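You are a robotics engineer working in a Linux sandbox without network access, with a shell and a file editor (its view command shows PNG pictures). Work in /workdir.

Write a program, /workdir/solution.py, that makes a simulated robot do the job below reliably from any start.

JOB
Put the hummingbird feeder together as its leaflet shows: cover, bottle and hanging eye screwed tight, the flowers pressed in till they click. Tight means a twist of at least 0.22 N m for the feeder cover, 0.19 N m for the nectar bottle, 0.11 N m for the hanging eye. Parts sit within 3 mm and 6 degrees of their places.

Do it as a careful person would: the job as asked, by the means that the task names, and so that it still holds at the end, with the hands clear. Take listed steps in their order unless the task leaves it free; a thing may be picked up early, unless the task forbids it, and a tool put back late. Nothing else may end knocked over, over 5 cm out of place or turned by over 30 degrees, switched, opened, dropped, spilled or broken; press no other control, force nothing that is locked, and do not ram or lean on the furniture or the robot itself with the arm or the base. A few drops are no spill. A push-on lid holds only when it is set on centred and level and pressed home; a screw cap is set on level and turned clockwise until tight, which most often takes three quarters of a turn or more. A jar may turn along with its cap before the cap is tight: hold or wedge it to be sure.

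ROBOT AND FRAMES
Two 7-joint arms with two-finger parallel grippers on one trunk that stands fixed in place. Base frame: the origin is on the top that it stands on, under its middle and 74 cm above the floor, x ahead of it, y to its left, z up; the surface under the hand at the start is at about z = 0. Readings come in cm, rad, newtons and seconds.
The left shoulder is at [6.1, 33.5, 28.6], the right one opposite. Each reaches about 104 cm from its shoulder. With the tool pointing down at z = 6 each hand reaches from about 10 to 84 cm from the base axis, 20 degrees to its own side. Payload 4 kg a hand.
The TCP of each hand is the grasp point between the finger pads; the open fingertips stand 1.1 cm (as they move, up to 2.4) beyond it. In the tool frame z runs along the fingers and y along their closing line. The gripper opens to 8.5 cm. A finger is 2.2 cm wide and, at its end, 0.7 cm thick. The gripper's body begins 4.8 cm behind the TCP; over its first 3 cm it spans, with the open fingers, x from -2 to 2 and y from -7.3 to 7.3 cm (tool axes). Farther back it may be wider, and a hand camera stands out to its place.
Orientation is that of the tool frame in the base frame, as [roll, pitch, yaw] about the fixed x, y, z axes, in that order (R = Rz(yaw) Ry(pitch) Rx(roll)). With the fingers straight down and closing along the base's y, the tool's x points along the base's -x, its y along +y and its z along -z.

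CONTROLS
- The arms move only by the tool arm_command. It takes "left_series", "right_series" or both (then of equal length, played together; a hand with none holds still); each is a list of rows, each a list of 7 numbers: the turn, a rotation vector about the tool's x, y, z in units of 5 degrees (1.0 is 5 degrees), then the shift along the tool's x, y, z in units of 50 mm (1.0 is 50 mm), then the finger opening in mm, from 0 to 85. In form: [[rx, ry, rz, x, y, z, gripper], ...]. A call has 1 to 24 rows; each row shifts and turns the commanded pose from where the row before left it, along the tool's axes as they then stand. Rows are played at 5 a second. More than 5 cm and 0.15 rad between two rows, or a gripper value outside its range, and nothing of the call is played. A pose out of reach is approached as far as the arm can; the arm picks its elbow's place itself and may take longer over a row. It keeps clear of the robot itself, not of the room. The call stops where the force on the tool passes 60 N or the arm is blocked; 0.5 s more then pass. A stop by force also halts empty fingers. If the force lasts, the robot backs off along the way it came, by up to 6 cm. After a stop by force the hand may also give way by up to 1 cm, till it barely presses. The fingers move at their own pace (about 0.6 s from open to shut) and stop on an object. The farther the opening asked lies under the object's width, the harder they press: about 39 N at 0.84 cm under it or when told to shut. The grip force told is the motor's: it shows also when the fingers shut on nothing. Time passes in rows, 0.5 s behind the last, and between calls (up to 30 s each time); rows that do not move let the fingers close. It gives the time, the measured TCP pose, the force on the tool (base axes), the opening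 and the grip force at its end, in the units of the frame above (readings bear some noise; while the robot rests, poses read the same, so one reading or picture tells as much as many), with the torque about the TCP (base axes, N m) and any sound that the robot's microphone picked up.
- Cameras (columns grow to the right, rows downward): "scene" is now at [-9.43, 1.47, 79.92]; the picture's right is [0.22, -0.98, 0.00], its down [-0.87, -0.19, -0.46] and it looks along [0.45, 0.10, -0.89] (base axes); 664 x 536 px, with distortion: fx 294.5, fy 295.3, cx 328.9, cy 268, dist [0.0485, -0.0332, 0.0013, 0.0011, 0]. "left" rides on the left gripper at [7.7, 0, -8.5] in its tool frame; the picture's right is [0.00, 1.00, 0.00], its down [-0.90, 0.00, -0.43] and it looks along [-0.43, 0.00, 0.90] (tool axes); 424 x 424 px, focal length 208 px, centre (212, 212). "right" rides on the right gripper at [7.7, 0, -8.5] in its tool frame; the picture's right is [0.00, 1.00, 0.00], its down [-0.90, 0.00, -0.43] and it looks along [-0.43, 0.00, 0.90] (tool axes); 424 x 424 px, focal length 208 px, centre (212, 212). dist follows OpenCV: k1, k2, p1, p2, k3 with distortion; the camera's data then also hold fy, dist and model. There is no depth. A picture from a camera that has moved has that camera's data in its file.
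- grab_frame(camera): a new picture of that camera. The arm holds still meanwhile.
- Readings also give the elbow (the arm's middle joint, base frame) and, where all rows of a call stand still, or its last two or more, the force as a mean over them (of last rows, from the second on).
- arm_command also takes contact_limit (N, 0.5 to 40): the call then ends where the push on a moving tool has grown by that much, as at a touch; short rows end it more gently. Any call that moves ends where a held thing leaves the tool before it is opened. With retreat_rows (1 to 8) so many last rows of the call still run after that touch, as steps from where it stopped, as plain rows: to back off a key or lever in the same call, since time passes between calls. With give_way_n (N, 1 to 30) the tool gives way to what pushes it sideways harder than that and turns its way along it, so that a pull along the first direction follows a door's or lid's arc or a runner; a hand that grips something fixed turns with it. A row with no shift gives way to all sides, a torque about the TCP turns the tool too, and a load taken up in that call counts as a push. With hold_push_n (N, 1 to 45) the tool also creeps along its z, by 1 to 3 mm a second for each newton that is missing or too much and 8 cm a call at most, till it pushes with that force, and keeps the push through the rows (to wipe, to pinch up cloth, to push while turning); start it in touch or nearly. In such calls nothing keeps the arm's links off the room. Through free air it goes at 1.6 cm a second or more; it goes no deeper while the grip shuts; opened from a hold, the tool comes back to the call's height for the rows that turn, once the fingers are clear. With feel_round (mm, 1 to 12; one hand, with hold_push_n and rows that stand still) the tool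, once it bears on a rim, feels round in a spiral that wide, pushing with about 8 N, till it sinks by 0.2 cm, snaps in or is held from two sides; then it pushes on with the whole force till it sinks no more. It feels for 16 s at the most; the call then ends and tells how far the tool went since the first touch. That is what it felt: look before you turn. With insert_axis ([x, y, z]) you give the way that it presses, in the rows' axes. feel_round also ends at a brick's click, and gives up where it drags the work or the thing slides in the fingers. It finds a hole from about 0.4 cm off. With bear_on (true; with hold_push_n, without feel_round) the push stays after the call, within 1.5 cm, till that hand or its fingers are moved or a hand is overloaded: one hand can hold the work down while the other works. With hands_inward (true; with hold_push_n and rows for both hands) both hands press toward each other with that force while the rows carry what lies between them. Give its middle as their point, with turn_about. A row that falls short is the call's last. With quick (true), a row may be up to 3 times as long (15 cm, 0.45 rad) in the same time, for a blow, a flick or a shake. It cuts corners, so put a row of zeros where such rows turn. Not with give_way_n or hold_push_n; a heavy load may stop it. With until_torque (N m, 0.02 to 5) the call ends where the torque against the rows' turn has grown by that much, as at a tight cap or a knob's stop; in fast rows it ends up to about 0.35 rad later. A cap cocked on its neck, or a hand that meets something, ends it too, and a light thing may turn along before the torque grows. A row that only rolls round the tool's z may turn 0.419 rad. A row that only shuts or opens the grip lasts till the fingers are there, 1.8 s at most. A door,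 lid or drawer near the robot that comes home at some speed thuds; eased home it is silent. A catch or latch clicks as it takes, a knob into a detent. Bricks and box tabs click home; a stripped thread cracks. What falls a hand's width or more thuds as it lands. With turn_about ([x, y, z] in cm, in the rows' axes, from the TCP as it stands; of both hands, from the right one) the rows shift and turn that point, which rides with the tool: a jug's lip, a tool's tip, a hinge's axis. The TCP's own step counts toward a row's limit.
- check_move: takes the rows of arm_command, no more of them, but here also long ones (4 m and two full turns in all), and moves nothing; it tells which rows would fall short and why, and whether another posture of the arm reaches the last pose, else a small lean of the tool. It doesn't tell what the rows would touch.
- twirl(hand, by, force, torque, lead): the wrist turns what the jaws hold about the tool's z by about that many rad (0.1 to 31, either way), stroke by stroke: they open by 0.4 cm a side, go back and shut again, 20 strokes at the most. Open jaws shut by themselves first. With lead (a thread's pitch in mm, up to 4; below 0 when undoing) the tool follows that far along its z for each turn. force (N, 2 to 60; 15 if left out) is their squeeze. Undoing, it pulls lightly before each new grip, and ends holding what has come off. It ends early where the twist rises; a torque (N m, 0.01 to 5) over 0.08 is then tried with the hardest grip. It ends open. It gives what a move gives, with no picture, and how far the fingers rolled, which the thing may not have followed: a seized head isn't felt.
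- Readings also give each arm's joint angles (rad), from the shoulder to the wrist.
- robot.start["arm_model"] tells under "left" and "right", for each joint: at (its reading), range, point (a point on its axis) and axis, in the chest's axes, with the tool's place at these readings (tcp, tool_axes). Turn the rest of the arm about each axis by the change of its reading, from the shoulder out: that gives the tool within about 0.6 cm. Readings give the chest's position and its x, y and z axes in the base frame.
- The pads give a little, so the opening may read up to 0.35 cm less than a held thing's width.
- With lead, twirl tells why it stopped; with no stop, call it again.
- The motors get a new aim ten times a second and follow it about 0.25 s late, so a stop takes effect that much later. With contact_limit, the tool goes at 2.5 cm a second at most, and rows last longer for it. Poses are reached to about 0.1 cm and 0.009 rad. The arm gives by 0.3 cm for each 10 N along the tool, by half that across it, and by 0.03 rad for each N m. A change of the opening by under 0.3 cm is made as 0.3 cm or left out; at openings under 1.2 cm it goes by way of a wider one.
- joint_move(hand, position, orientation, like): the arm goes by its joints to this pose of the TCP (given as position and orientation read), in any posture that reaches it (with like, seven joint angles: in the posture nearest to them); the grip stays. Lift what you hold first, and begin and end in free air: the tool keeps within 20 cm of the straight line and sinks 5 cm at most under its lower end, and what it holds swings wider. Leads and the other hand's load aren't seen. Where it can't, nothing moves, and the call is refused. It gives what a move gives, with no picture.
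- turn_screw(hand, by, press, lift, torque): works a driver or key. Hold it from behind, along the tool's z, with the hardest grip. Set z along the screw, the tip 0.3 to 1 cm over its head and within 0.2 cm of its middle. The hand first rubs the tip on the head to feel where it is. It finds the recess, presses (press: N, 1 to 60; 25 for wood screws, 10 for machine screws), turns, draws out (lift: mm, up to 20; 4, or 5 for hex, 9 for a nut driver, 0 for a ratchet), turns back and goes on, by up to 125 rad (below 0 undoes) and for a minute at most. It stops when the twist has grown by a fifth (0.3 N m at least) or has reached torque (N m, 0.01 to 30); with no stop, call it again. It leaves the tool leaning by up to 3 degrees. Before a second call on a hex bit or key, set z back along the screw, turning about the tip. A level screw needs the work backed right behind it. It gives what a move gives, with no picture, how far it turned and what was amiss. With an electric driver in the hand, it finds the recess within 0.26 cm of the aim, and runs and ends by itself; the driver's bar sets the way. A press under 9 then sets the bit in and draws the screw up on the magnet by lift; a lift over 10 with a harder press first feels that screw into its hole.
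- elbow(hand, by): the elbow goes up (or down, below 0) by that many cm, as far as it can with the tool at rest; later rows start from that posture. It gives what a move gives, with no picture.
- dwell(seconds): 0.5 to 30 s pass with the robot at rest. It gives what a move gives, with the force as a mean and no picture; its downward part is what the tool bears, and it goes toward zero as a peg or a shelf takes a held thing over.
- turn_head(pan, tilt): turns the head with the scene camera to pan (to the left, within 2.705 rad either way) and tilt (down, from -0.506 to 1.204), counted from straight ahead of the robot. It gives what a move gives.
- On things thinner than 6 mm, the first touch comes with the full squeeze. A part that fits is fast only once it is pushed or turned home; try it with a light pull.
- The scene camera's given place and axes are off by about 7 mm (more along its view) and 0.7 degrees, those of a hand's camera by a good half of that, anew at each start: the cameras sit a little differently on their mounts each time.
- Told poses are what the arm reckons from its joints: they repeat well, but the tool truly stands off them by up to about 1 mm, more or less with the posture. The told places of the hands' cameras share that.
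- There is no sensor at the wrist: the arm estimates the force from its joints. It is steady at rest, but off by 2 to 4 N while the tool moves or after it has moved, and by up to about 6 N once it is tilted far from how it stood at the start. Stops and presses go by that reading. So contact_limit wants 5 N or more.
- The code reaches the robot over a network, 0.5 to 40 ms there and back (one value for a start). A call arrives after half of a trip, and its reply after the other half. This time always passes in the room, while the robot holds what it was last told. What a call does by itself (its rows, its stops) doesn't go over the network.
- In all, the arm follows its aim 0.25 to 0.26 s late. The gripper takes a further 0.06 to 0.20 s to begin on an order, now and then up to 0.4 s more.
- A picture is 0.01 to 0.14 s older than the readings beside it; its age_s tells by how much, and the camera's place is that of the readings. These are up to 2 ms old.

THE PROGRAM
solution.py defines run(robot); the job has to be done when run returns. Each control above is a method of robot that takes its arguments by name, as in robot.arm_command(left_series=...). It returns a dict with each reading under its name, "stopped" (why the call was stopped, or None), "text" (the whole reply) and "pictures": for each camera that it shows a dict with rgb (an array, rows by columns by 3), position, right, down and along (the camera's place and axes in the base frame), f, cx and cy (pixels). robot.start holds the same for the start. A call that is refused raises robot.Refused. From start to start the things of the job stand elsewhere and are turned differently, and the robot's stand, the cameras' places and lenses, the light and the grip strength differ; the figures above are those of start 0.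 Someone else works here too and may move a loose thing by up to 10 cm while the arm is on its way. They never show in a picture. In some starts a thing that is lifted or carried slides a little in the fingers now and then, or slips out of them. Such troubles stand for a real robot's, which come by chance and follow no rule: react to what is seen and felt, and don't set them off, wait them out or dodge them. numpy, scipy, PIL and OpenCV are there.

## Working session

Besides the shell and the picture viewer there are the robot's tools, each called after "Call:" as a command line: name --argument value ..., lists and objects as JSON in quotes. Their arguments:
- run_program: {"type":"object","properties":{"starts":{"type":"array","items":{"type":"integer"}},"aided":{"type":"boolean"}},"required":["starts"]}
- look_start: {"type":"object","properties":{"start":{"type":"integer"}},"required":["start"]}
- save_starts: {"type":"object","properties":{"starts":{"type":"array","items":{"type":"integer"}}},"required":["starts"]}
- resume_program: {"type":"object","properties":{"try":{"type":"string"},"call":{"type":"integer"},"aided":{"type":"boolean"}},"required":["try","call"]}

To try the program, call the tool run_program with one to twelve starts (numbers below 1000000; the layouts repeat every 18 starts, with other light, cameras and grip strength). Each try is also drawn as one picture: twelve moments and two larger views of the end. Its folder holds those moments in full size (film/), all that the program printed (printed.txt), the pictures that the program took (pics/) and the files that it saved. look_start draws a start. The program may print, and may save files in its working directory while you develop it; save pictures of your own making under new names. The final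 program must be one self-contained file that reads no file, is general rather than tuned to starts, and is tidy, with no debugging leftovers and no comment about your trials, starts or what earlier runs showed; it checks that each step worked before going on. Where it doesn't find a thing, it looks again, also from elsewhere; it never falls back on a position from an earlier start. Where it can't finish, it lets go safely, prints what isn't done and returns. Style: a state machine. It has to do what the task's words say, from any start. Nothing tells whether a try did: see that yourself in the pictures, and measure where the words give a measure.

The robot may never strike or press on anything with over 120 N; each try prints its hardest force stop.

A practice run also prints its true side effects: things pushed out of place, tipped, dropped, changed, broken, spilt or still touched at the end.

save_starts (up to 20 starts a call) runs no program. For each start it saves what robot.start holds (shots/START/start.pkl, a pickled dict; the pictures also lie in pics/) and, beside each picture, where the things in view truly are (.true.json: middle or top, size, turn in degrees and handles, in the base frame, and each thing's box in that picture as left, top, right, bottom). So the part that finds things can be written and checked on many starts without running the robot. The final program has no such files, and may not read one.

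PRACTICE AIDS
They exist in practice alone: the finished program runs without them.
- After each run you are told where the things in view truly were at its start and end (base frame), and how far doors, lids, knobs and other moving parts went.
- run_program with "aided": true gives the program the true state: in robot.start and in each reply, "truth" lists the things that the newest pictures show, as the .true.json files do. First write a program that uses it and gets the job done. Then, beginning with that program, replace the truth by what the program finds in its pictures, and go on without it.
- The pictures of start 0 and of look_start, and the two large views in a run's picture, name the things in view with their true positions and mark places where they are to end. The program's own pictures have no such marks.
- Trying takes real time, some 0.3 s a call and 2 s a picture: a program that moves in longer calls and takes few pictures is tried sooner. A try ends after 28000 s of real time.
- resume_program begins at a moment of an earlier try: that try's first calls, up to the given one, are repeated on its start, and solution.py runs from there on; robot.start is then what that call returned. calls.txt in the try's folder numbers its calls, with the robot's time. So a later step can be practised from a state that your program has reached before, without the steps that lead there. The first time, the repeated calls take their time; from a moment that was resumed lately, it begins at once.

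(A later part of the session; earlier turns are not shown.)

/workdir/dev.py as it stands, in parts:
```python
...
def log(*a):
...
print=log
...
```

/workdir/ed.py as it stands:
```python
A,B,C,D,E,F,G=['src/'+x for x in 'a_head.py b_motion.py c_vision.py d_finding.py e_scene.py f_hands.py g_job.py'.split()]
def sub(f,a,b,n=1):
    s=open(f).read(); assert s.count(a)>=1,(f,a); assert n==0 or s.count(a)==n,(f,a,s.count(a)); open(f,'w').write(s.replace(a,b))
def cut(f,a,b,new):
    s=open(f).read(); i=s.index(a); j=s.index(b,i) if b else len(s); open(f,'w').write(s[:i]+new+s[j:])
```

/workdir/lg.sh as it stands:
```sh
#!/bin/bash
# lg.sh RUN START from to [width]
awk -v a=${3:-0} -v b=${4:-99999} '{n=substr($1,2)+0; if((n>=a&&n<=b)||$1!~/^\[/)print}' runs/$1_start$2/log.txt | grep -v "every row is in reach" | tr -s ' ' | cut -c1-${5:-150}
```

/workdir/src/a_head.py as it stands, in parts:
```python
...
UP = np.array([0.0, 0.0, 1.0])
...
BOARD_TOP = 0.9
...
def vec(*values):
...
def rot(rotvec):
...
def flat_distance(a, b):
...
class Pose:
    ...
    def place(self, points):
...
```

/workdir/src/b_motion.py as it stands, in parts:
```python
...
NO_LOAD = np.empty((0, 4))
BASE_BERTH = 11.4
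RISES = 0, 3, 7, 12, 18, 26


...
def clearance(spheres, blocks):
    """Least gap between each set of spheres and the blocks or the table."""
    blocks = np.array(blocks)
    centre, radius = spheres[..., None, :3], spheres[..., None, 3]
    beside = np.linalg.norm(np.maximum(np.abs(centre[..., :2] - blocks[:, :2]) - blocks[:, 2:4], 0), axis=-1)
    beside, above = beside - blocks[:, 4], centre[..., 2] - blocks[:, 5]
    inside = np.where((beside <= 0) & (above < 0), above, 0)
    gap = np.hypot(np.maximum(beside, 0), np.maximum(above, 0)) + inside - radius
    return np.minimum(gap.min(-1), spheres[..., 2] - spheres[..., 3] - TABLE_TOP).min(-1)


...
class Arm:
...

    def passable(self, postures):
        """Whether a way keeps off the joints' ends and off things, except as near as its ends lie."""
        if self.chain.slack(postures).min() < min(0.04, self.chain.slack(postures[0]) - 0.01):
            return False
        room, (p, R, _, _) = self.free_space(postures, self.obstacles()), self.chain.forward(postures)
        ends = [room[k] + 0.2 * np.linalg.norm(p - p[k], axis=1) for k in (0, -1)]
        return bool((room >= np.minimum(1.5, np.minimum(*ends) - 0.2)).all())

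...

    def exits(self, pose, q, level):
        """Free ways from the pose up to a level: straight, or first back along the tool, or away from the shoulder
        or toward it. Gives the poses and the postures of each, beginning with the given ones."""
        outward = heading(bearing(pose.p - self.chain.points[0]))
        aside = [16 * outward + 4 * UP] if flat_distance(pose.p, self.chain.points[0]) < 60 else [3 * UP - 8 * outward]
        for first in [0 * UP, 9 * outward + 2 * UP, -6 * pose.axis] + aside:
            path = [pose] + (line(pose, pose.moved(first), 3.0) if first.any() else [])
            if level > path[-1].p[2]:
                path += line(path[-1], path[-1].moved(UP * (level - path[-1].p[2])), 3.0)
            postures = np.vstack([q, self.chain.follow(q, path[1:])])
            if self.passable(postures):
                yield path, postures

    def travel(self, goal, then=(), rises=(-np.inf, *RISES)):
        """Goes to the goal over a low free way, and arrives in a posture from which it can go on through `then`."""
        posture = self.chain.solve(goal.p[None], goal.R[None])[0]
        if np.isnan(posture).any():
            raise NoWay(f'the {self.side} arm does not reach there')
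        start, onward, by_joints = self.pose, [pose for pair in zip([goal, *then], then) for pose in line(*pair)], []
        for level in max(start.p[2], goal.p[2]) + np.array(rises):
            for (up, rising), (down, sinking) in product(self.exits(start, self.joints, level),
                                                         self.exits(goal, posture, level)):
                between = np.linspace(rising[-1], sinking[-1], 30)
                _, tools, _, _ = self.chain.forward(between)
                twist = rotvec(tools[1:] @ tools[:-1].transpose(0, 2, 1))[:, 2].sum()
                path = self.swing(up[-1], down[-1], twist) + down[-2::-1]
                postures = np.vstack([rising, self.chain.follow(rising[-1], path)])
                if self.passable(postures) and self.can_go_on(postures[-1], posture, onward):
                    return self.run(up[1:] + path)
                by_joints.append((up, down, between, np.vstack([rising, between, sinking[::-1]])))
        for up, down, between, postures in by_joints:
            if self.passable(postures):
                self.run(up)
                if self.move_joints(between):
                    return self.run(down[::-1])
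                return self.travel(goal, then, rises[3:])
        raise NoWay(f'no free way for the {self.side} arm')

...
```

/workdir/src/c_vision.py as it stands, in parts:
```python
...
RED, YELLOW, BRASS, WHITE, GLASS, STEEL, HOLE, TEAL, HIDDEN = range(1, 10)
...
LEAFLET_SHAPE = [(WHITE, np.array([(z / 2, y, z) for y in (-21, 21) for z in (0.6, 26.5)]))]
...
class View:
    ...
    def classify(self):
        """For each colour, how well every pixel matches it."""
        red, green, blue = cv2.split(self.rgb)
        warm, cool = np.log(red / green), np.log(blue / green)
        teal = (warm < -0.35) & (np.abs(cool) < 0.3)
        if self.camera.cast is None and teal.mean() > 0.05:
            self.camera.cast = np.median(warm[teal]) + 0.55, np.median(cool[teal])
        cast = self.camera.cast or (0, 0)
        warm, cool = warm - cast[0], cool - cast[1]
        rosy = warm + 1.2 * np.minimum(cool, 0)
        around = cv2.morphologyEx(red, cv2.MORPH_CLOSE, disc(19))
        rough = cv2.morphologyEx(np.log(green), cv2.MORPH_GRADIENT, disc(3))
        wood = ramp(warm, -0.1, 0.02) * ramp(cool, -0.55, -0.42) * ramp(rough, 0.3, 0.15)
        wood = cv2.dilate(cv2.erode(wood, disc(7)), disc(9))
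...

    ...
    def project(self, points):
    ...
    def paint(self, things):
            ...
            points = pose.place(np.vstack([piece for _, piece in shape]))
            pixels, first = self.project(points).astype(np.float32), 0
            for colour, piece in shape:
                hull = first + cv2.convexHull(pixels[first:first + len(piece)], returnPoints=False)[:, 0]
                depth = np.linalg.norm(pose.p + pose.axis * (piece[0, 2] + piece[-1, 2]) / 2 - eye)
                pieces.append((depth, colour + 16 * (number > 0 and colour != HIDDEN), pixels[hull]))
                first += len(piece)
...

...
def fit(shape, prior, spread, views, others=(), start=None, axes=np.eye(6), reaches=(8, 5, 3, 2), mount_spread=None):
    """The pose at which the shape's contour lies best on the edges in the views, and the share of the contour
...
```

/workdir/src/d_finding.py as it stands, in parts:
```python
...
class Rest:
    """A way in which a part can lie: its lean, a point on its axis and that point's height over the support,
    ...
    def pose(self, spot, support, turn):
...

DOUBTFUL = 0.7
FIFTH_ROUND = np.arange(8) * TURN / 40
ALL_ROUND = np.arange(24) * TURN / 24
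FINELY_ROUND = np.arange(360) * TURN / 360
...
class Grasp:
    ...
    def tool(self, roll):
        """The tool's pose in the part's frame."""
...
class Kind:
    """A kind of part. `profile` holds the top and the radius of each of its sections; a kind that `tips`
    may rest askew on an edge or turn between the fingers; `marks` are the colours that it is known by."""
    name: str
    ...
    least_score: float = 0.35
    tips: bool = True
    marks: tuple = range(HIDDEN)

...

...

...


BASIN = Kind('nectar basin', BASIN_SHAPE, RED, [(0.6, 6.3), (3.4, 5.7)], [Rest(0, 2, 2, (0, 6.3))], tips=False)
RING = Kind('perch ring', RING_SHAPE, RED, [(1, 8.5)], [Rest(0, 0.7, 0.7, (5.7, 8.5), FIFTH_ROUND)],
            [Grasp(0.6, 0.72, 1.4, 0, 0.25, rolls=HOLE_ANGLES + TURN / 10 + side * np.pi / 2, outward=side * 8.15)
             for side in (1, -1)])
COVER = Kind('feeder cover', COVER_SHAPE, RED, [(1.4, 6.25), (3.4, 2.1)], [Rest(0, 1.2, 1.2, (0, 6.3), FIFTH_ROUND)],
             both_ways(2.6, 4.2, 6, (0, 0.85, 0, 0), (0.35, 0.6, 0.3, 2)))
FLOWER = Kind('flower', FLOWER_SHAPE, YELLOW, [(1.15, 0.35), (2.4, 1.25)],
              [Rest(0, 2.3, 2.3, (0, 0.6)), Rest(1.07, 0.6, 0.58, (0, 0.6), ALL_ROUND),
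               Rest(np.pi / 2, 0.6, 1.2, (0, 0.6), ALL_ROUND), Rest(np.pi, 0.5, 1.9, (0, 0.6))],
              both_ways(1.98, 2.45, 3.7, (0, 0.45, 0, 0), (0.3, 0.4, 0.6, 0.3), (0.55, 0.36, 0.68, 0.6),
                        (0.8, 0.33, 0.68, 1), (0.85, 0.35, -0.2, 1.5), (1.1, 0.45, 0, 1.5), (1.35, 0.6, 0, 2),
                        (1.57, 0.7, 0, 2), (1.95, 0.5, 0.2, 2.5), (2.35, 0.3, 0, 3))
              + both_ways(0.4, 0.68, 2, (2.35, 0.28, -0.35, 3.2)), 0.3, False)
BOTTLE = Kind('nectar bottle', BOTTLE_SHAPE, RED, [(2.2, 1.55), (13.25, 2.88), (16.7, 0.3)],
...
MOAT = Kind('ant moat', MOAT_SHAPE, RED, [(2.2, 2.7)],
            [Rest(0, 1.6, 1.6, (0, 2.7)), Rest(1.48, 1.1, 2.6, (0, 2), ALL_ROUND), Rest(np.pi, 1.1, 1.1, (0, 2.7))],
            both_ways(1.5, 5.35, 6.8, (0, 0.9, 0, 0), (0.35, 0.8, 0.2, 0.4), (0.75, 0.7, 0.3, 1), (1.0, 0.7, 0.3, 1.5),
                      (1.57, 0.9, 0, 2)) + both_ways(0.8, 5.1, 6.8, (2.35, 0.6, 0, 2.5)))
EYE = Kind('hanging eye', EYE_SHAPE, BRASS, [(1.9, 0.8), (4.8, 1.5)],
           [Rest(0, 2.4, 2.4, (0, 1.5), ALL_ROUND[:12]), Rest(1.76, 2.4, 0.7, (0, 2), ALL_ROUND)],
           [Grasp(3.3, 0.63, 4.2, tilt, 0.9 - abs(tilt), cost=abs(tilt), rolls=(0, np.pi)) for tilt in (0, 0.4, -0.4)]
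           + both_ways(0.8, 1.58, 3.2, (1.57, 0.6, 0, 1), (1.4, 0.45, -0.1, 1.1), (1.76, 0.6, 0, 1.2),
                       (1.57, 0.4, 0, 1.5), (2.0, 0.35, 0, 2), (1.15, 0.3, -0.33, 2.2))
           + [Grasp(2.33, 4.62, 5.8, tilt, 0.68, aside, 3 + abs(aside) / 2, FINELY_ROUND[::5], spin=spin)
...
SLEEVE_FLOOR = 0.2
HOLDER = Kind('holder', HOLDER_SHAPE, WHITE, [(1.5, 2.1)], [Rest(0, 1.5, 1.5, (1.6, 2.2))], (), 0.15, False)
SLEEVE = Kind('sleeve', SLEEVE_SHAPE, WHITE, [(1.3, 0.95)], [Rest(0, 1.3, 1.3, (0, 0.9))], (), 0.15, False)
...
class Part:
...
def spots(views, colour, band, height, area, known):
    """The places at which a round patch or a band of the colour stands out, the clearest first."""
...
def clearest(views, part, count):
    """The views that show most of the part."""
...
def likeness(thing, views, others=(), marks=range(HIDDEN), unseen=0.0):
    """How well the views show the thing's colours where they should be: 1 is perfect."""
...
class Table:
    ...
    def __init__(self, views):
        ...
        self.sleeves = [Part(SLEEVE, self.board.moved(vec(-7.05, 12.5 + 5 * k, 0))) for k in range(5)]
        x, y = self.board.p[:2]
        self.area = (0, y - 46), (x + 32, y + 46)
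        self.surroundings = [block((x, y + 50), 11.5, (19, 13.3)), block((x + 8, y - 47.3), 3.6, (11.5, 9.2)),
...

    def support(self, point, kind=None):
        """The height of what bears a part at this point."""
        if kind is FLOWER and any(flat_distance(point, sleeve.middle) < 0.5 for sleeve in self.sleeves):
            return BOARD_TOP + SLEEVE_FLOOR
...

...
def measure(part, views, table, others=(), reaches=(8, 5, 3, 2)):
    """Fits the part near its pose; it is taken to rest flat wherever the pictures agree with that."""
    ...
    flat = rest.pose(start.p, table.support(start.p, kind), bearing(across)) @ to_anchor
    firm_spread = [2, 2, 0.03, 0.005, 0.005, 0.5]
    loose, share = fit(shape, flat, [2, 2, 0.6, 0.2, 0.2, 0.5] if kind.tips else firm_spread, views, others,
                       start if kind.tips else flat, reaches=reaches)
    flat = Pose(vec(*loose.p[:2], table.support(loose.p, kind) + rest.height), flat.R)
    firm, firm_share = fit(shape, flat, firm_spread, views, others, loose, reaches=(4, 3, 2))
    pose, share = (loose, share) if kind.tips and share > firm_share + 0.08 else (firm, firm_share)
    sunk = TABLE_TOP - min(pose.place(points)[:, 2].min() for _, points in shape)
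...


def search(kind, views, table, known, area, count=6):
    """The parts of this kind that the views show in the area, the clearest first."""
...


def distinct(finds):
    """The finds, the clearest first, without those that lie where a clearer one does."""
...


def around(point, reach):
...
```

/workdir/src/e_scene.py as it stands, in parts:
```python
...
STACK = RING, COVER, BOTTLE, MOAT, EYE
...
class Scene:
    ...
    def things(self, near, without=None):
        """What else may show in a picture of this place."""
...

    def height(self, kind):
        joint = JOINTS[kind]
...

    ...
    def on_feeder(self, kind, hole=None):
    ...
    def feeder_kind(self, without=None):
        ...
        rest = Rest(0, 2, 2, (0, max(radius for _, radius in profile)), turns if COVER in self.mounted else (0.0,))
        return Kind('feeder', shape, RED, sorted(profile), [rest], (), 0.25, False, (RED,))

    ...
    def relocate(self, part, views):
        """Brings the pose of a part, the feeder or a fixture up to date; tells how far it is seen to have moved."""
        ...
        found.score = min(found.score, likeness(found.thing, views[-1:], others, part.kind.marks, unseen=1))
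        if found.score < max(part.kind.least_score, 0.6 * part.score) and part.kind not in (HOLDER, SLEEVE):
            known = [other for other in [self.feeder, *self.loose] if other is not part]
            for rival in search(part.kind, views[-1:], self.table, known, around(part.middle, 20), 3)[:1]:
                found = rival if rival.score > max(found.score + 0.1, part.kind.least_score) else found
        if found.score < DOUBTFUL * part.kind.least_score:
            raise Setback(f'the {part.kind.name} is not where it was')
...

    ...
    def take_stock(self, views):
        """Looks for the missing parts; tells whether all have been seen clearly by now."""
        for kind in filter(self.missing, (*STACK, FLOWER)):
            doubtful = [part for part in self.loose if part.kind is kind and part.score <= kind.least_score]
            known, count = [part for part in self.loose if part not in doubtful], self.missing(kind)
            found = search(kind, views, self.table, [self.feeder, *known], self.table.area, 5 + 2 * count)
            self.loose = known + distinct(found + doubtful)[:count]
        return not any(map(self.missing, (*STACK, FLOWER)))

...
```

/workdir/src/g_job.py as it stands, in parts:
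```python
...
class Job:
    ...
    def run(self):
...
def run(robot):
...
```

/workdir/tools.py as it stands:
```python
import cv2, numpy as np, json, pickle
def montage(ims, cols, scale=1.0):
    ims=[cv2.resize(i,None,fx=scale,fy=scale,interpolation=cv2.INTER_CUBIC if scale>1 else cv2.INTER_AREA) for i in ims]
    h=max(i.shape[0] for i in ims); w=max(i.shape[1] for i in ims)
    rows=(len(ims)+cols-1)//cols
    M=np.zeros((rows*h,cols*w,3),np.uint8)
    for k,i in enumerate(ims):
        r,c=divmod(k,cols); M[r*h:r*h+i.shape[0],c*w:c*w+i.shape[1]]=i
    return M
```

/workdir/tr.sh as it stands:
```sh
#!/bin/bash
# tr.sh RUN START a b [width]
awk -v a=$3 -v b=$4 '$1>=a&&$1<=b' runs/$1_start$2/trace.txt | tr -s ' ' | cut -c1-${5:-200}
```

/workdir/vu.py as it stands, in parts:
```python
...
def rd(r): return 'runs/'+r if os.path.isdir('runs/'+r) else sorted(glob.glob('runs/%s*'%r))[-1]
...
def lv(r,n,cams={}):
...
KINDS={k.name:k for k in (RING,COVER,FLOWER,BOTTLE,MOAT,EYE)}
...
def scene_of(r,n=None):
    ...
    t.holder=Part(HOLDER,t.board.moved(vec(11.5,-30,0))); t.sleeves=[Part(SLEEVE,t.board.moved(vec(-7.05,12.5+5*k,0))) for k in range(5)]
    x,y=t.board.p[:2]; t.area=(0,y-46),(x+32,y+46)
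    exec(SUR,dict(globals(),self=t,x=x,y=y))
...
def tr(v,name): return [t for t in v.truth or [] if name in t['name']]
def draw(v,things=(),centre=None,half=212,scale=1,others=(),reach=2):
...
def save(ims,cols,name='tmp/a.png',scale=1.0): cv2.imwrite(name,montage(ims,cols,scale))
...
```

```bash
cd /workdir && ./lg.sh 030 32 335 463 190 | tail -22;  ./tr.sh 030 32 366 378 200; python3 nw.py 030_start32 574; cat nw.py
```

```text
[463 627s] lowered [0.87, 0.86, 0.87, 0.87, 0.86, 0.87, 0.91, 0.84, 0.91, 0.85, 0.85, 0.86, 0.84, 0.88, 0.84, 0.85, 0.91, 0.91, 0.89, 0.8, 0.9, 0.87, 0.87, 0.9, 0.88, 0.88, 0.91, 0.85, 0.86,
[463 627s] setback: the nectar bottle does not go into its seat
[463 627s] step: recover
366 530.9 arm_c r n1 sum [-0.06 -0.18 -0.03 0.03 -0.01 -0. ] g0 {} p[26.42 8.36 20.8 ] o[ 3.14 -0.13 1.83] F[-0.9 -1. -1.1] T[-0.01 -0.26 0. ] gap 5.68 
367 531.6 arm_c r n1 sum [-0.06 -0.18 -0.03 0.04 -0.02 -0.01] g0 {} p[26.36 8.48 20.86] o[ 3.14 -0.13 1.84] F[-1.1 -0.7 -1.8] T[-0.09 -0.32 -0.03] gap 5.68 
368 533.6 arm_c r n17 sum [ 0.11 -0.02 0.29 -0.48 -0.03 3.24] g0 {'contact_limit': 6.0} p[26.33 8.43 19.97] o[ 3.14 -0.13 1.84] F[-0.8 -1. -1.5] T[ 0.06 -0.27 -0.17] gap 5.68 stopped in row 7 (right h
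369 534.5 arm_c r n2 sum [ 0. 0. 0. 0.11 0. -0.85] g0 {} p[26.31 8.4 20.82] o[ 3.14 -0.13 1.84] F[-0.4 -1.2 -1.7] T[ 0.13 -0.25 -0.14] gap 5.68 
370 535.2 arm_c r n1 sum [ 0.11 -0.02 0.29 0.55 0.31 0.06] g0 {} p[26.47 9.04 20.82] o[-3.14 -0.13 1.83] F[-0.2 -0.5 -0.8] T[-0.05 -0.21 -0.06] gap 5.68 
371 537.2 arm_c r n17 sum [-0.35 0.03 -0.23 -0.43 -0.01 3.21] g0 {'contact_limit': 6.0} p[26.41 8.98 20.01] o[ 3.14 -0.13 1.83] F[-0.9 0.4 -0.8] T[-0.21 -0.25 0.04] gap 5.68 stopped in row 7 (right ha
372 538.1 arm_c r n2 sum [ 0. 0. 0. 0.1 0. -0.82] g0 {} p[26.47 9.03 20.88] o[ 3.14 -0.13 1.83] F[-1. -0.2 -1.9] T[-0.15 -0.34 -0.1 ] gap 5.68 
373 538.8 arm_c r n1 sum [ 0.18 -0.02 -0.23 -0.71 -0.26 -0.04] g0 {} p[26.38 8.28 20.83] o[ 3.14 -0.13 1.84] F[-0.3 -0.9 -1.3] T[ 0.04 -0.03 -0.04] gap 5.68 
374 540.8 arm_c r n17 sum [ 0.11 -0.02 0.29 -0.42 0. 3.22] g0 {'contact_limit': 6.0} p[26.37 8.26 19.97] o[ 3.14 -0.12 1.84] F[-0.6 -0.8 -1.5] T[ 0.19 -0.33 -0.04] gap 5.68 stopped in row 8 (right han
375 541.8 arm_c r n2 sum [ 0. 0. 0. 0.11 0. -0.85] g0 {} p[26.38 8.25 20.87] o[ 3.14 -0.13 1.84] F[-1.1 -0.8 -2.1] T[ 0.08 -0.27 -0.21] gap 5.68 
376 542.5 arm_c r n1 sum [-0.12 0.09 0.29 0.02 0.27 0.04] g0 {} p[26.69 8.32 20.77] o[ 3.14 -0.13 1.83] F[-0.6 -0.6 -1.5] T[ 0.06 -0.12 -0.2 ] gap 5.68 
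377 543.3 arm_c r n1 sum [-0.05 0.09 -0.23 0.04 -0.05 -0.06] g0 {} p[26.56 8.32 20.84] o[ 3.14 -0.13 1.83] F[ 0.4 -0.6 -1.3] T[ 0.07 -0.08 -0.11] gap 5.68 
378 544.0 arm_c r n1 sum [-0.04 0.06 -0.16 0. 0.05 0.01] g0 {} p[26.63 8.34 20.8 ] o[-3.14 -0.13 1.83] F[ 0.6 -1.3 -2. ] T[ 0.11 -0.03 -0.15] gap 5.68 
q [ 1.2   0.   -0.23  2.23  0.56  0.93  1.36] slack 0.29673000000000016 room [1.32] other [ 22.96 -58.02  32.  ] R [-0.9   0.   -0.43] [ 0.43  0.   -0.9 ]
goal q [ 1.08  0.8  -0.    1.31  0.    1.03  0.8 ] room [6.29]
  fail n 5 slack 0.30@0 room 1.12@1 [23.76  6.94 23.92] ends [1.32 2.91]
  fail n 7 slack 0.30@0 room 1.13@1 [23.99  6.6  24.09] ends [1.32 5.31]
  fail n 7 slack -1.00@6 room -11.25@6 [  5.99  32.84 133.05] ends [  6.29 -11.25]
  fail n 12 slack 0.30@0 room 0.89@3 [25.81  1.87 19.91] ends [1.32 6.29]
  fail n 17 slack 0.30@0 room 0.45@2 [25.39  3.34 21.61] ends [1.32 6.29]
  fail n 14 slack 0.30@0 room 0.98@2 [24.75  4.21 22.17] ends [1.32 6.29]
  fail n 15 slack 0.30@0 room -1.07@4 [21.12  6.43 27.16] ends [1.32 6.29]
  fail n 20 slack 0.30@0 room -1.10@4 [21.39  5.97 27.47] ends [1.32 6.29]
  fail n 17 slack 0.30@0 room -1.07@4 [21.12  6.43 27.71] ends [1.32 6.29]
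  fail n 5 slack 0.30@0 room 1.12@1 [23.76  6.94 23.92] ends [1.32 2.91]
  fail n 7 slack 0.30@0 room 1.13@1 [23.99  6.6  24.09] ends [1.32 5.31]
  fail n 10 slack -1.00@6 room -11.25@6 [  5.99  32.84 133.05] ends [  6.29 -11.25]
  fail n 17 slack 0.30@0 room 1.23@1 [23.64  6.52 23.42] ends [1.32 6.29]
  fail n 20 slack 0.27@11 room 1.32@0 [22.5   8.82 23.4 ] ends [1.32 6.29]
  fail n 17 slack 0.30@0 room 1.23@1 [23.64  6.52 23.42] ends [1.32 6.29]
  fail n 20 slack 0.30@0 room -1.07@4 [21.12  6.43 28.33] ends [1.32 6.29]
  fail n 24 slack 0.27@15 room -1.10@4 [21.39  5.97 28.37] ends [1.32 6.29]
  fail n 20 slack 0.30@0 room -1.07@4 [21.12  6.43 28.33] ends [1.32 6.29]
  fail n 6 slack 0.30@0 room 1.12@1 [23.76  6.94 23.92] ends [1.32 2.91]
  fail n 7 slack 0.30@0 room 1.13@1 [23.99  6.6  24.09] ends [1.32 5.31]
  fail n 11 slack -1.00@6 room -11.25@6 [  5.99  32.84 133.05] ends [  6.29 -11.25]
  fail n 19 slack 0.30@0 room 1.23@2 [23.64  6.52 26.42] ends [1.32 6.29]
  fail n 22 slack 0.13@12 room 1.29@1 [22.49  8.8  26.42] ends [1.32 6.29]
  fail n 19 slack 0.30@0 room 1.23@2 [23.64  6.52 26.42] ends [1.32 6.29]
  fail n 21 slack 0.30@0 room -1.07@4 [21.12  6.43 28.61] ends [1.32 6.29]
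  fail n 24 slack 0.13@14 room -1.03@4 [21.52  5.72 28.61] ends [1.32 6.29]
  fail n 21 slack 0.30@0 room -1.07@4 [21.12  6.43 28.61] ends [1.32 6.29]
  fail n 4 slack 0.30@0 room 1.29@1 [22.49  8.8  25.75] ends [1.32 1.3 ]
  fail n 7 slack 0.30@0 room 1.12@1 [23.76  6.94 23.92] ends [1.32 2.91]
  fail n 5 slack 0.30@0 room -0.44@3 [19.89  8.79 28.83] ends [ 1.32 -0.44]
  fail n 8 slack 0.30@0 room 1.13@1 [23.99  6.6  24.09] ends [1.32 5.3 ]
  fail n 11 slack -1.00@10 room -11.25@10 [  5.99  32.84 133.05] ends [  6.29 -11.25]
  fail n 13 slack -1.00@6 room -11.25@6 [  5.99  32.84 133.05] ends [  6.29 -11.25]
  fail n 5 slack 0.30@0 room 1.29@1 [22.49  8.8  26.42] ends [1.32 1.3 ]
  fail n 9 slack 0.30@0 room 1.12@1 [23.76  6.94 23.92] ends [1.32 2.91]
  fail n 7 slack 0.30@0 room -0.44@3 [19.89  8.79 28.83] ends [ 1.32 -0.44]
  fail n 10 slack 0.30@0 room 1.13@1 [23.99  6.6  24.09] ends [1.32 5.3 ]
  fail n 13 slack -1.00@10 room -11.25@10 [  5.99  32.84 133.05] ends [  6.29 -11.25]
  fail n 14 slack -1.00@6 room -11.25@6 [  5.99  32.84 133.05] ends [  6.29 -11.25]
  fail n 7 slack 0.30@0 room 1.29@1 [22.49  8.8  26.42] ends [1.32 1.3 ]
  fail n 11 slack 0.30@0 room 1.12@1 [23.76  6.94 23.92] ends [1.32 2.9 ]
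  fail n 9 slack 0.30@0 room -0.44@3 [19.89  8.79 28.83] ends [ 1.32 -0.44]
  fail n 12 slack 0.30@0 room 1.13@1 [23.99  6.6  24.09] ends [1.32 5.29]
  fail n 15 slack -1.00@10 room -11.25@10 [  5.99  32.84 133.05] ends [  6.29 -11.25]
  fail n 16 slack -1.00@6 room -11.25@6 [  5.99  32.84 133.05] ends [  6.29 -11.25]
  fail n 10 slack 0.30@0 room 1.29@1 [22.49  8.8  26.31] ends [1.32 1.3 ]
  fail n 13 slack 0.30@0 room 1.12@1 [23.76  6.94 23.92] ends [1.32 2.9 ]
  fail n 11 slack 0.30@0 room -0.44@3 [19.89  8.79 28.83] ends [ 1.32 -0.44]
  fail n 15 slack 0.30@0 room 1.13@1 [23.99  6.6  24.09] ends [1.32 5.25]
  fail n 14 slack -1.00@11 room -11.25@11 [  5.99  32.84 133.05] ends [  6.29 -11.25]
  fail n 18 slack -1.00@11 room -11.25@11 [  5.99  32.84 133.05] ends [  6.29 -11.25]
  fail n 14 slack -1.00@11 room -11.25@11 [  5.99  32.84 133.05] ends [  6.29 -11.25]
  fail n 19 slack -1.00@6 room -11.25@6 [  5.99  32.84 133.05] ends [  6.29 -11.25]
  fail n 32 slack 0.30@0 room 0.90@3 [22.63  6.89 23.08] ends [1.32 6.29]
  fail n 36 slack 0.30@0 room 0.65@3 [22.97  5.97 23.62] ends [1.32 6.29]
  fail n 34 slack 0.30@0 room 0.88@3 [22.73  6.92 23.38] ends [1.32 6.29]
  fail n 35 slack 0.30@0 room -1.27@7 [20.    5.7  27.97] ends [1.32 6.29]
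  fail n 39 slack 0.30@0 room -1.60@7 [20.29  4.46 28.88] ends [1.32 6.29]
  fail n 37 slack 0.30@0 room -1.28@7 [20.07  5.83 28.43] ends [1.32 6.29]
  fail n 37 slack 0.30@0 room 0.84@3 [22.85  6.88 23.76] ends [1.32 6.29]
  fail n 40 slack 0.27@30 room 0.56@3 [23.21  5.75 24.26] ends [1.32 6.29]
  fail n 37 slack 0.30@0 room 0.84@3 [22.85  6.88 23.76] ends [1.32 6.29]
  fail n 40 slack 0.30@0 room -1.32@7 [20.16  5.86 29.01] ends [1.32 6.29]
  fail n 43 slack 0.27@33 room -1.68@7 [20.47  4.3  29.87] ends [1.32 6.29]
  fail n 40 slack 0.30@0 room -1.32@7 [20.16  5.86 29.01] ends [1.32 6.29]
  fail n 39 slack 0.30@0 room 0.86@4 [22.8   6.85 26.85] ends [1.32 6.29]
  fail n 42 slack 0.13@31 room 0.58@4 [23.16  5.64 27.48] ends [1.32 6.29]
  fail n 39 slack 0.30@0 room 0.86@4 [22.8   6.84 26.85] ends [1.32 6.29]
  fail n 41 slack 0.30@0 room -1.35@7 [20.21  5.83 29.28] ends [1.32 6.29]
  fail n 44 slack 0.13@33 room -1.73@6 [20.28  5.64 29.82] ends [1.32 6.29]
  fail n 41 slack 0.30@0 room -1.35@7 [20.21  5.83 29.28] ends [1.32 6.29]
NOWAY
# replay a NoWay: python3 nw.py run call
from vu import *
r,n=sys.argv[1],int(sys.argv[2]); d=pickle.load(open(f'runs/{r}/noway{n:04d}.pkl','rb'))
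s=scene_of(r,n); h=hands_of(s,int(r.split('start')[1])); h.link.last=d['last']; a=h.arms[d['side']=='right']; a.obstacles=lambda:d['blocks']; a.load=d['load']; a.opening=d['opening']
goal=Pose(*d['goal']); print('q',a.joints,'slack',a.chain.slack(a.joints),'room',a.free_space(a.joints,d['blocks']),'other',a.other.pose.p,'R',a.pose.R[:,0],a.pose.axis)
post=a.chain.solve(goal.p[None],goal.R[None])[0]; print('goal q',post,'room',a.free_space(post,d['blocks']))
op=Arm.passable
def pas(self,P):
    ok=op(self,P)
    if not ok:
        room=self.free_space(P,self.obstacles()); sl=self.chain.slack(P); p=self.chain.forward(np.nan_to_num(P))[0]
        print('  fail n',len(P),'slack %.2f@%d'%(sl.min(),sl.argmin()),'room %.2f@%d'%(room.min(),room.argmin()),p[room.argmin()],'ends',room[[0,-1]])
    return ok
Arm.passable=pas
oc=Arm.can_go_on
def cg(self,q,best,on):
    ok=oc(self,q,best,on); print('  can_go_on',ok,q-best); return ok
Arm.can_go_on=cg
a.run=lambda path:print('RUN',len(path)); a.move_joints=lambda g:print('JOINTS') or True
od=is_direct
def is_direct(pl):
    ok=od(pl); st=np.linspace(pl[0],pl[-1],len(pl)); ok or print('  not direct',np.linalg.norm(pl[:,None]-st,axis=-1).min(1).max().round(1),(pl[:,2].min()-st[:,2].min()).round(1)); return ok
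import vu; vu.is_direct=is_direct
try: a.travel(goal,[Pose(*x) for x in d['then']])
except NoWay: print('NOWAY')
```

```bash
cd /workdir && ./lg.sh 030 32 295 340 190 | tail -14
```

```text
(no output)
```

```bash
cd /workdir && grep -n "set the bottle in" -A14 runs/030_start32/log.txt | tr -s ' ' | cut -c1-170 | head -18
```

```text
126:[271 441s] step: set the bottle in
127-[273 444s] ! every row is in reach
128-[274 444s] plan right nectar bottle tilt 0.00 h 12.65 cost 0.01 tool z [ 0. -0. -1.] to feeder
129-[274 444s] seen bottle [ 42.4 -23.97 9.25] lean 0 ERR [-0. 0.03 -0.05] t0 moved 0.08 score 0.57
130-[276 446s] seen bottle [ 42.39 -23.97 9.21] lean 0 ERR [-0.01 0.03 -0.09] t0 moved 0.06 score 0.70
131-[285 454s] gap 5.72
132-[287 455s] held bottle [ 42.37 -23.85 13.39] lean 1 ERR [-0.03 0.05 -0.01] t0 ch [ 0.14 0.04 -0.05] 0.8d TRUE [-0.02 0.05 4.41]
133-[289 458s] ! every row is in reach
134-[290 458s] held bottle [31.94 3.2 20.12] lean 1 ERR [-0.06 0.2 0.32] t1 ch [ 0.09 -0. 0.07] 0.5d TRUE [-0.02 0.03 4.81]
135-[290 458s] seen feeder [26.45 8.65 2.61] lean 0 ERR [ 0.05 -0.05 0.01] t0 moved 0.11 score 0.72
136-[292 460s] held bottle [26.74 7.71 15.82] lean 8 ERR [ 0.24 -0.69 -0.28] t0 ch [-1.97 -0.06 0.72] 7.6d TRUE [ 0.06 -0.04 4.99]
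137-[292 460s] seen feeder [26.45 8.66 2.61] lean 0 ERR [ 0.05 -0.04 0.01] t0 moved 0.01 score 0.69
138-[463 627s] lowered [0.87, 0.86, 0.87, 0.87, 0.86, 0.87, 0.91, 0.84, 0.91, 0.85, 0.85, 0.86, 0.84, 0.88, 0.84, 0.85, 0.91, 0.91, 0.89, 0.8, 0.9, 0.87, 0.87, 0.9, 0.88,
139-[463 627s] setback: the nectar bottle does not go into its seat
140-[463 627s] step: recover
--
154:[502 695s] step: set the bottle in
155-[504 704s] ! every row is in reach
```

```bash
cd /workdir && cp -r src tmp/src_030 && cat > e.py <<'E'
from ed import *
# signed distance
sub(B,"inside = np.where((beside <= 0) & (above < 0), above, 0)","inside = np.minimum(np.maximum(2 * beside, above), 0)")
# narrow ways
sub(B,'''    def passable(self, postures):
        """Whether a way keeps off the joints' ends and off things, except as near as its ends lie."""''','''    def passable(self, postures, berth):
        """Whether a way keeps off the joints' ends and gives things this berth, except as near as its ends lie."""''')
sub(B,"np.minimum(1.5, np.minimum(*ends) - 0.2)","np.minimum(berth, np.minimum(*ends) - 0.2)")
sub(B,"def exits(self, pose, q, level):","def exits(self, pose, q, level, berth):")
sub(B,'''            if self.passable(postures):
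                yield''','''            if self.passable(postures, berth):
                yield''')
sub(B,"def travel(self, goal, then=(), rises=(-np.inf, *RISES)):","def travel(self, goal, then=(), rises=(-np.inf, *RISES), berth=WIDE_BERTH):")
sub(B,'''product(self.exits(start, self.joints, level),
                                                         self.exits(goal, posture, level)):''','''product(self.exits(start, self.joints, level, berth),
                                                         self.exits(goal, posture, level, berth)):''')
sub(B,"if self.passable(postures) and","if self.passable(postures, berth) and")
sub(B,'''            if self.passable(postures):
                self.run(up)''','''            if self.passable(postures, berth):
                self.run(up)''')
sub(B,'''                return self.travel(goal, then, rises[3:])
        raise''','''                return self.travel(goal, then, rises[3:], berth)
        if berth > NARROW_BERTH:
            return self.travel(goal, then, rises, NARROW_BERTH)
        raise''')
sub(B,"BASE_BERTH = 11.4\n","BASE_BERTH = 11.4\nWIDE_BERTH, NARROW_BERTH = 1.5, 0.5\n")
# painter: what lies beneath the first thing cannot hide it
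sub(C,'''            pixels, first = self.project(points).astype(np.float32), 0
''','''            pixels, first = self.project(points).astype(np.float32), 0
            if number == 0:
                floor = points[:, 2].min() + 0.3
''')
sub(C,'''                pieces.append((depth, colour''','''                if number and points[hull, 2].max() < floor:
                    depth += 1000
                pieces.append((depth, colour''')
# tipping margin
sub(D,'''    """A kind of part. `profile` holds the top and the radius of each of its sections; a kind that `tips`
    may rest askew on an edge or turn between the fingers; `marks` are the colours that it is known by."""''','''    """A kind of part. `profile` holds the top and the radius of each of its sections; it is taken to rest askew
    where that explains a share of its contour greater by `steadiness`; `marks` are the colours it is known by."""''')
sub(D,"    tips: bool = True\n","    steadiness: float = 0.08\n")
sub(D,"[Rest(0, 2, 2, (0, 6.3))], tips=False)","[Rest(0, 2, 2, (0, 6.3))], steadiness=1)")
sub(D,"0.3, False)","0.3, 0.15)")
sub(D,"0.15, False)","0.15, 1)",2)
sub(E,"0.25, False, (RED,))","0.25, 1, (RED,))")
sub(D,'''    firm_spread = [2, 2, 0.03, 0.005, 0.005, 0.5]
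    loose, share = fit(shape, flat, [2, 2, 0.6, 0.2, 0.2, 0.5] if kind.tips else firm_spread, views, others,
                       start if kind.tips else flat, reaches=reaches)''','''    firm_spread, tips = [2, 2, 0.03, 0.005, 0.005, 0.5], kind.steadiness < 1
    loose, share = fit(shape, flat, [2, 2, 0.6, 0.2, 0.2, 0.5] if tips else firm_spread, views, others,
                       start if tips else flat, reaches=reaches)''')
sub(D,"if kind.tips and share > firm_share + 0.08 else","if share > firm_share + kind.steadiness else")
# the cover as a support
sub(D,'''        x, y = self.board.p[:2]
        self.area''','''        self.deck = None
        x, y = self.board.p[:2]
        self.area''')
sub(D,'''        """The height of what bears a part at this point."""
''','''        """The height of what bears a part at this point; `deck` is the middle of the mounted cover's top."""
        if kind in (FLOWER, MOAT, EYE) and self.deck is not None and flat_distance(point, self.deck) < COVER.radius:
            return self.deck[2]
''')
cut(D,"def search(kind","def distinct(",'''def search(kind, views, table, known, area, count=6, floor=0.6, scenery=None):
    """The parts of this kind that the views show in the area, resting at about the height `floor`, the clearest
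    first. They are not looked for where the `scenery` shows, which is the known parts unless it is given."""
    found, scenery = [], (scenery or [part.thing for part in known]) + [(LEAFLET_SHAPE, table.leaflet)]
    for rest in kind.rests:
        height = floor + rest.height + 0.5 * kind.radius * np.sin(rest.lean)
        for spot in list(filter(table.is_open, spots(views, kind.colour, rest.band, height, area, scenery)))[:count]:
            guesses = [Part(kind, rest.pose(spot, table.support(spot, kind), turn)) for turn in rest.turns]
            near = clearest(views, guesses[0], 3)
            others = [part.thing for part in known if flat_distance(part.middle, spot) < 22]
            guesses.sort(key=lambda guess: -likeness(guess.thing, near[:2], others))
            found += [measure(guess, near, table, others) for guess in guesses[:2] if near]
    return distinct([part for part in found if part.score > DOUBTFUL * kind.least_score])


''')
sub(E,'''        if found.score < max(part.kind.least_score, 0.6 * part.score) and part.kind not in (HOLDER, SLEEVE):
            known = [other for other in [self.feeder, *self.loose] if other is not part]
            for rival in search(part.kind, views[-1:], self.table, known, around(part.middle, 20), 3)[:1]:
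                found = rival if rival.score > max(found.score + 0.1, part.kind.least_score) else found
''','''        known, rivals = [other for other in [self.feeder, *self.loose] if other is not part], []
        if found.score < CONVINCING and len(part.kind.rests) > 1:
            rivals += search(part.kind, views, self.table, known, around(found.middle, 0.7 * part.kind.length + 2), 1,
                             self.table.support(found.middle, part.kind), self.upper_works())
        if found.score < max(part.kind.least_score, 0.6 * part.score) and part.kind not in (HOLDER, SLEEVE):
            rivals += search(part.kind, views[-1:], self.table, known, around(part.middle, 20), 3)
        for rival in distinct(rivals)[:1]:
            found = rival if rival.score > max(found.score + 0.1, part.kind.least_score) else found
''')
sub(D,"DOUBTFUL = 0.7\n","DOUBTFUL = 0.7\nCONVINCING = 0.62\n")
sub(E,'''    def height(self, kind):''','''    def upper_works(self):
        """The feeder without its red parts, beside or on which something may lie."""
        return [([(HIDDEN, np.zeros((3, 3)))] + [piece for piece in self.feeder.kind.shape if piece[0] != RED], self.feeder.pose)]

    def height(self, kind):''')
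sub(E,'''        for kind in filter(self.missing, (*STACK, FLOWER)):
''','''        if COVER in self.tight:
            self.table.deck = self.on_feeder(COVER).pose.place(UP * COVER.profile[0][0])
        for kind in filter(self.missing, (*STACK, FLOWER)):
''')
sub(E,'''            self.loose = known + distinct(found + doubtful)[:count]''','''            if COVER in self.tight and kind in (FLOWER, EYE):
                for floor, reach in ((self.table.deck[2], COVER.radius), (BOARD_TOP + 0.5, RING.radius + 1)):
                    found += search(kind, views, self.table, [self.feeder, *known], around(self.feeder.middle, reach), 2,
                                    floor, self.upper_works())
            self.loose = known + distinct(found + doubtful)[:count]''')
E
python3 e.py; sed -i "s/t.area=(0,y-46),(x+32,y+46)/t.area=(0,y-46),(x+32,y+46); t.deck=None/" vu.py
cat > bf.py <<'E'
# benchmark of relocate on the views taken before each grasp: python3 bf.py name RUN...
from vu import *
import re
name=sys.argv[1]; kind=[k for n,k in KINDS.items() if name in n][0]; tot=bad=0; E=[]
for r in [os.path.basename(d) for p in sys.argv[2:] for d in sorted(glob.glob('runs/'+p+'*'))]:
    if not os.path.exists(rd(r)+'/log.txt'): continue
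    L=open(rd(r)+'/log.txt').read().split('\n')
    for i,l in enumerate(L):
        if ' plan ' not in l or name not in l.split(' tilt')[0] or l.strip().endswith('to'): continue
        S=[x for x in L[i+1:i+4] if 'seen '+name in x][:2]
        if not S or 'ERR' not in S[0]: continue
        ns=[int(x[1:].split()[0]) for x in S]; s=scene_of(r,ns[0]); vs=[lv(r,n) for n in ns]
        mid=vec(*re.search(r'\] +seen \w+ \[(.*?)\]',S[0]).group(1).split()); lean=np.radians(float(re.search(r'lean (\d+)',S[0]).group(1)))
        T=[t for v in vs for t in tr(v,name)]
        if not T: continue
        t=min(T,key=lambda t:np.linalg.norm(mid-t['centre'])); others=[p for p in s.loose if p.kind is kind]
        if others: s.loose.remove(min(others,key=lambda p:np.linalg.norm(p.middle-mid)))
        P=[Pose(mid-R[:,2]*kind.length/2,R) for R in (rot(UP*a)@rot([lean,0,0]) for a in (ALL_ROUND if lean>.1 or kind is EYE else [0]))]
        p=Part(kind,max(P,key=lambda q:likeness((kind.shape,q),vs)),.55); s.loose.append(p); out=''; t0=time.time()
        for k in range(len(vs)):
            try: m=s.relocate(p,vs[:k+1])
            except Setback as e: out+=' LOST'; break
            e=p.middle-t['centre']; out+=' | e %.2f lean %.0f sc %.2f'%(np.linalg.norm(e),np.degrees(p.pose.lean),p.score)
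        old=np.linalg.norm(vec(*re.search(r'ERR \[(.*?)\]',S[-1]).group(1).split())); tot+=1; E.append((old,np.linalg.norm(e)))
        if 'LOST' in out or np.linalg.norm(e)>.3 or abs(np.degrees(p.pose.lean)-t['tilt'])>6 or old>.3: bad+=1; print(r,ns,'true',t['tilt'],'old %.2f'%old,out,'%.0fs'%(time.time()-t0),flush=True)
print(tot,bad,np.median(E,0))
E
(timeout 550 python3 bf.py flower 030 > tmp/bf1.txt 2>&1 & timeout 550 python3 bf.py flower 029 028 > tmp/bf2.txt 2>&1; wait); cat tmp/bf1.txt tmp/bf2.txt
```

```text
030_start41 [247, 249] true 0 old 0.23  | e 0.03 lean 0 sc 0.63 | e 5.13 lean 84 sc 0.47 1s
030_start41 [310] true 61 old 1.27  | e 0.97 lean 40 sc 0.78 0s
030_start41 [313, 315] true 61 old 1.25  | e 0.78 lean 45 sc 0.66 | e 0.15 lean 61 sc 0.72 0s
030_start41 [417, 419] true 24 old 0.60  | e 0.64 lean 0 sc 0.58 | e 0.32 lean 8 sc 0.64 0s
030_start41 [428, 430] true 24 old 0.62  | e 0.64 lean 0 sc 0.58 | e 0.15 lean 15 sc 0.59 1s
030_start41 [439, 441] true 24 old 0.63  | e 0.64 lean 0 sc 0.58 | e 0.10 lean 18 sc 0.68 0s
030_start41 [448, 450] true 24 old 0.60  | e 0.61 lean 0 sc 0.57 | e 0.60 lean 0 sc 0.50 1s
030_start41 [457, 459] true 24 old 0.62  | e 0.62 lean 0 sc 0.58 | e 0.12 lean 16 sc 0.66 1s
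030_start41 [466, 468] true 24 old 0.63  | e 0.63 lean 0 sc 0.55 | e 0.13 lean 16 sc 0.65 1s
030_start41 [475, 477] true 24 old 0.63  | e 0.67 lean 0 sc 0.58 | e 0.18 lean 13 sc 0.67 0s
030_start41 [552, 554] true 24 old 0.64  | e 0.66 lean 0 sc 0.55 | e 0.19 lean 12 sc 0.66 1s
030_start41 [561, 563] true 24 old 0.63  | e 0.64 lean 0 sc 0.58 | e 0.14 lean 15 sc 0.68 0s
71 12 [0.19 0.15]
029_start30 [179, 181] true 0 old 0.08  | e 0.05 lean 0 sc 0.61 | e 0.48 lean 3 sc 0.63 0s
028_start1 [165, 167] true 0 old 0.09  | e 0.04 lean 0 sc 0.66 | e 6.92 lean 180 sc 0.68 1s
83 2 [0.1 0.1]
```

```bash
cd /workdir && cat > u27.py <<'E'
from vu import *
import vu
ims=[]
for r,ns in [('030_start41',(247,249)),('028_start1',(165,167)),('029_start30',(179,181))]:
    s=scene_of(r,ns[0]); vs=[lv(r,n) for n in ns]
    tip=vs[1].tool.place([0,0,5.5]); t=min(tr(vs[1],'flower'),key=lambda t:np.linalg.norm(tip-t['centre'])); c=vec(*t['centre'])
    p=min([p for p in s.loose if p.kind is FLOWER],key=lambda p:np.linalg.norm(p.middle-c)); print(r,c,p.middle,p.score)
    oth=s.things(p.middle,p); f=measure(p,vs,s.table,oth); print(' measure',f.middle,np.degrees(f.pose.lean),f.score,likeness(f.thing,vs[-1:],oth))
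    known=[o for o in [s.feeder,*s.loose] if o is not p]
    R=search(FLOWER,vs,s.table,known,around(f.middle,3.7),1,.9,s.upper_works()); print(' near',[(x.middle,round(np.degrees(x.pose.lean)),round(x.score,2)) for x in R])
    R2=search(FLOWER,vs[-1:],s.table,known,around(f.middle,20),3); print(' wide',[(x.middle,round(np.degrees(x.pose.lean)),round(x.score,2)) for x in R2])
    for v in vs: ims.append(draw(v,[f.thing]+[x.thing for x in R+R2],centre=c,half=90,scale=1.3))
save(ims,6)
E
python3 u27.py
```

```text
030_start41 [18.7 29.7  2.1] [16.26 33.82  2.12] 0.5409475766793099
 measure [16.19 33.87  2.1 ] 0.013864148888338496 0.184281769131871 9.712125813844154e-05
 near []
 wide [(array([18.96, 29.59,  2.36]), 84, np.float64(0.46))]
028_start1 [21.4 32.6  2.1] [22.3  39.29  2.09] 0.6824830037303475
 measure [22.29 39.36  2.1 ] 0.011876446368663545 0.20980728815125418 0.0
 near [(array([22.29, 39.36,  2.1 ]), 0, np.float64(0.21))]
 wide [(array([21.46, 32.53,  2.1 ]), 180, np.float64(0.7))]
029_start30 [14.2 37.1  2.1] [14.11 37.    2.14] 0.5165484210732465
 measure [14.45 37.03  2.48] 3.122785246466164 0.6227746948990914 0.6628314507953704
 near [(array([14.46, 37.03,  2.49]), 3, np.float64(0.62))]
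 wide [(array([13.66, 37.26,  1.98]), 0, np.float64(0.55)), (array([-9.37, 16.17,  1.22]), 90, np.float64(0.27))]
```

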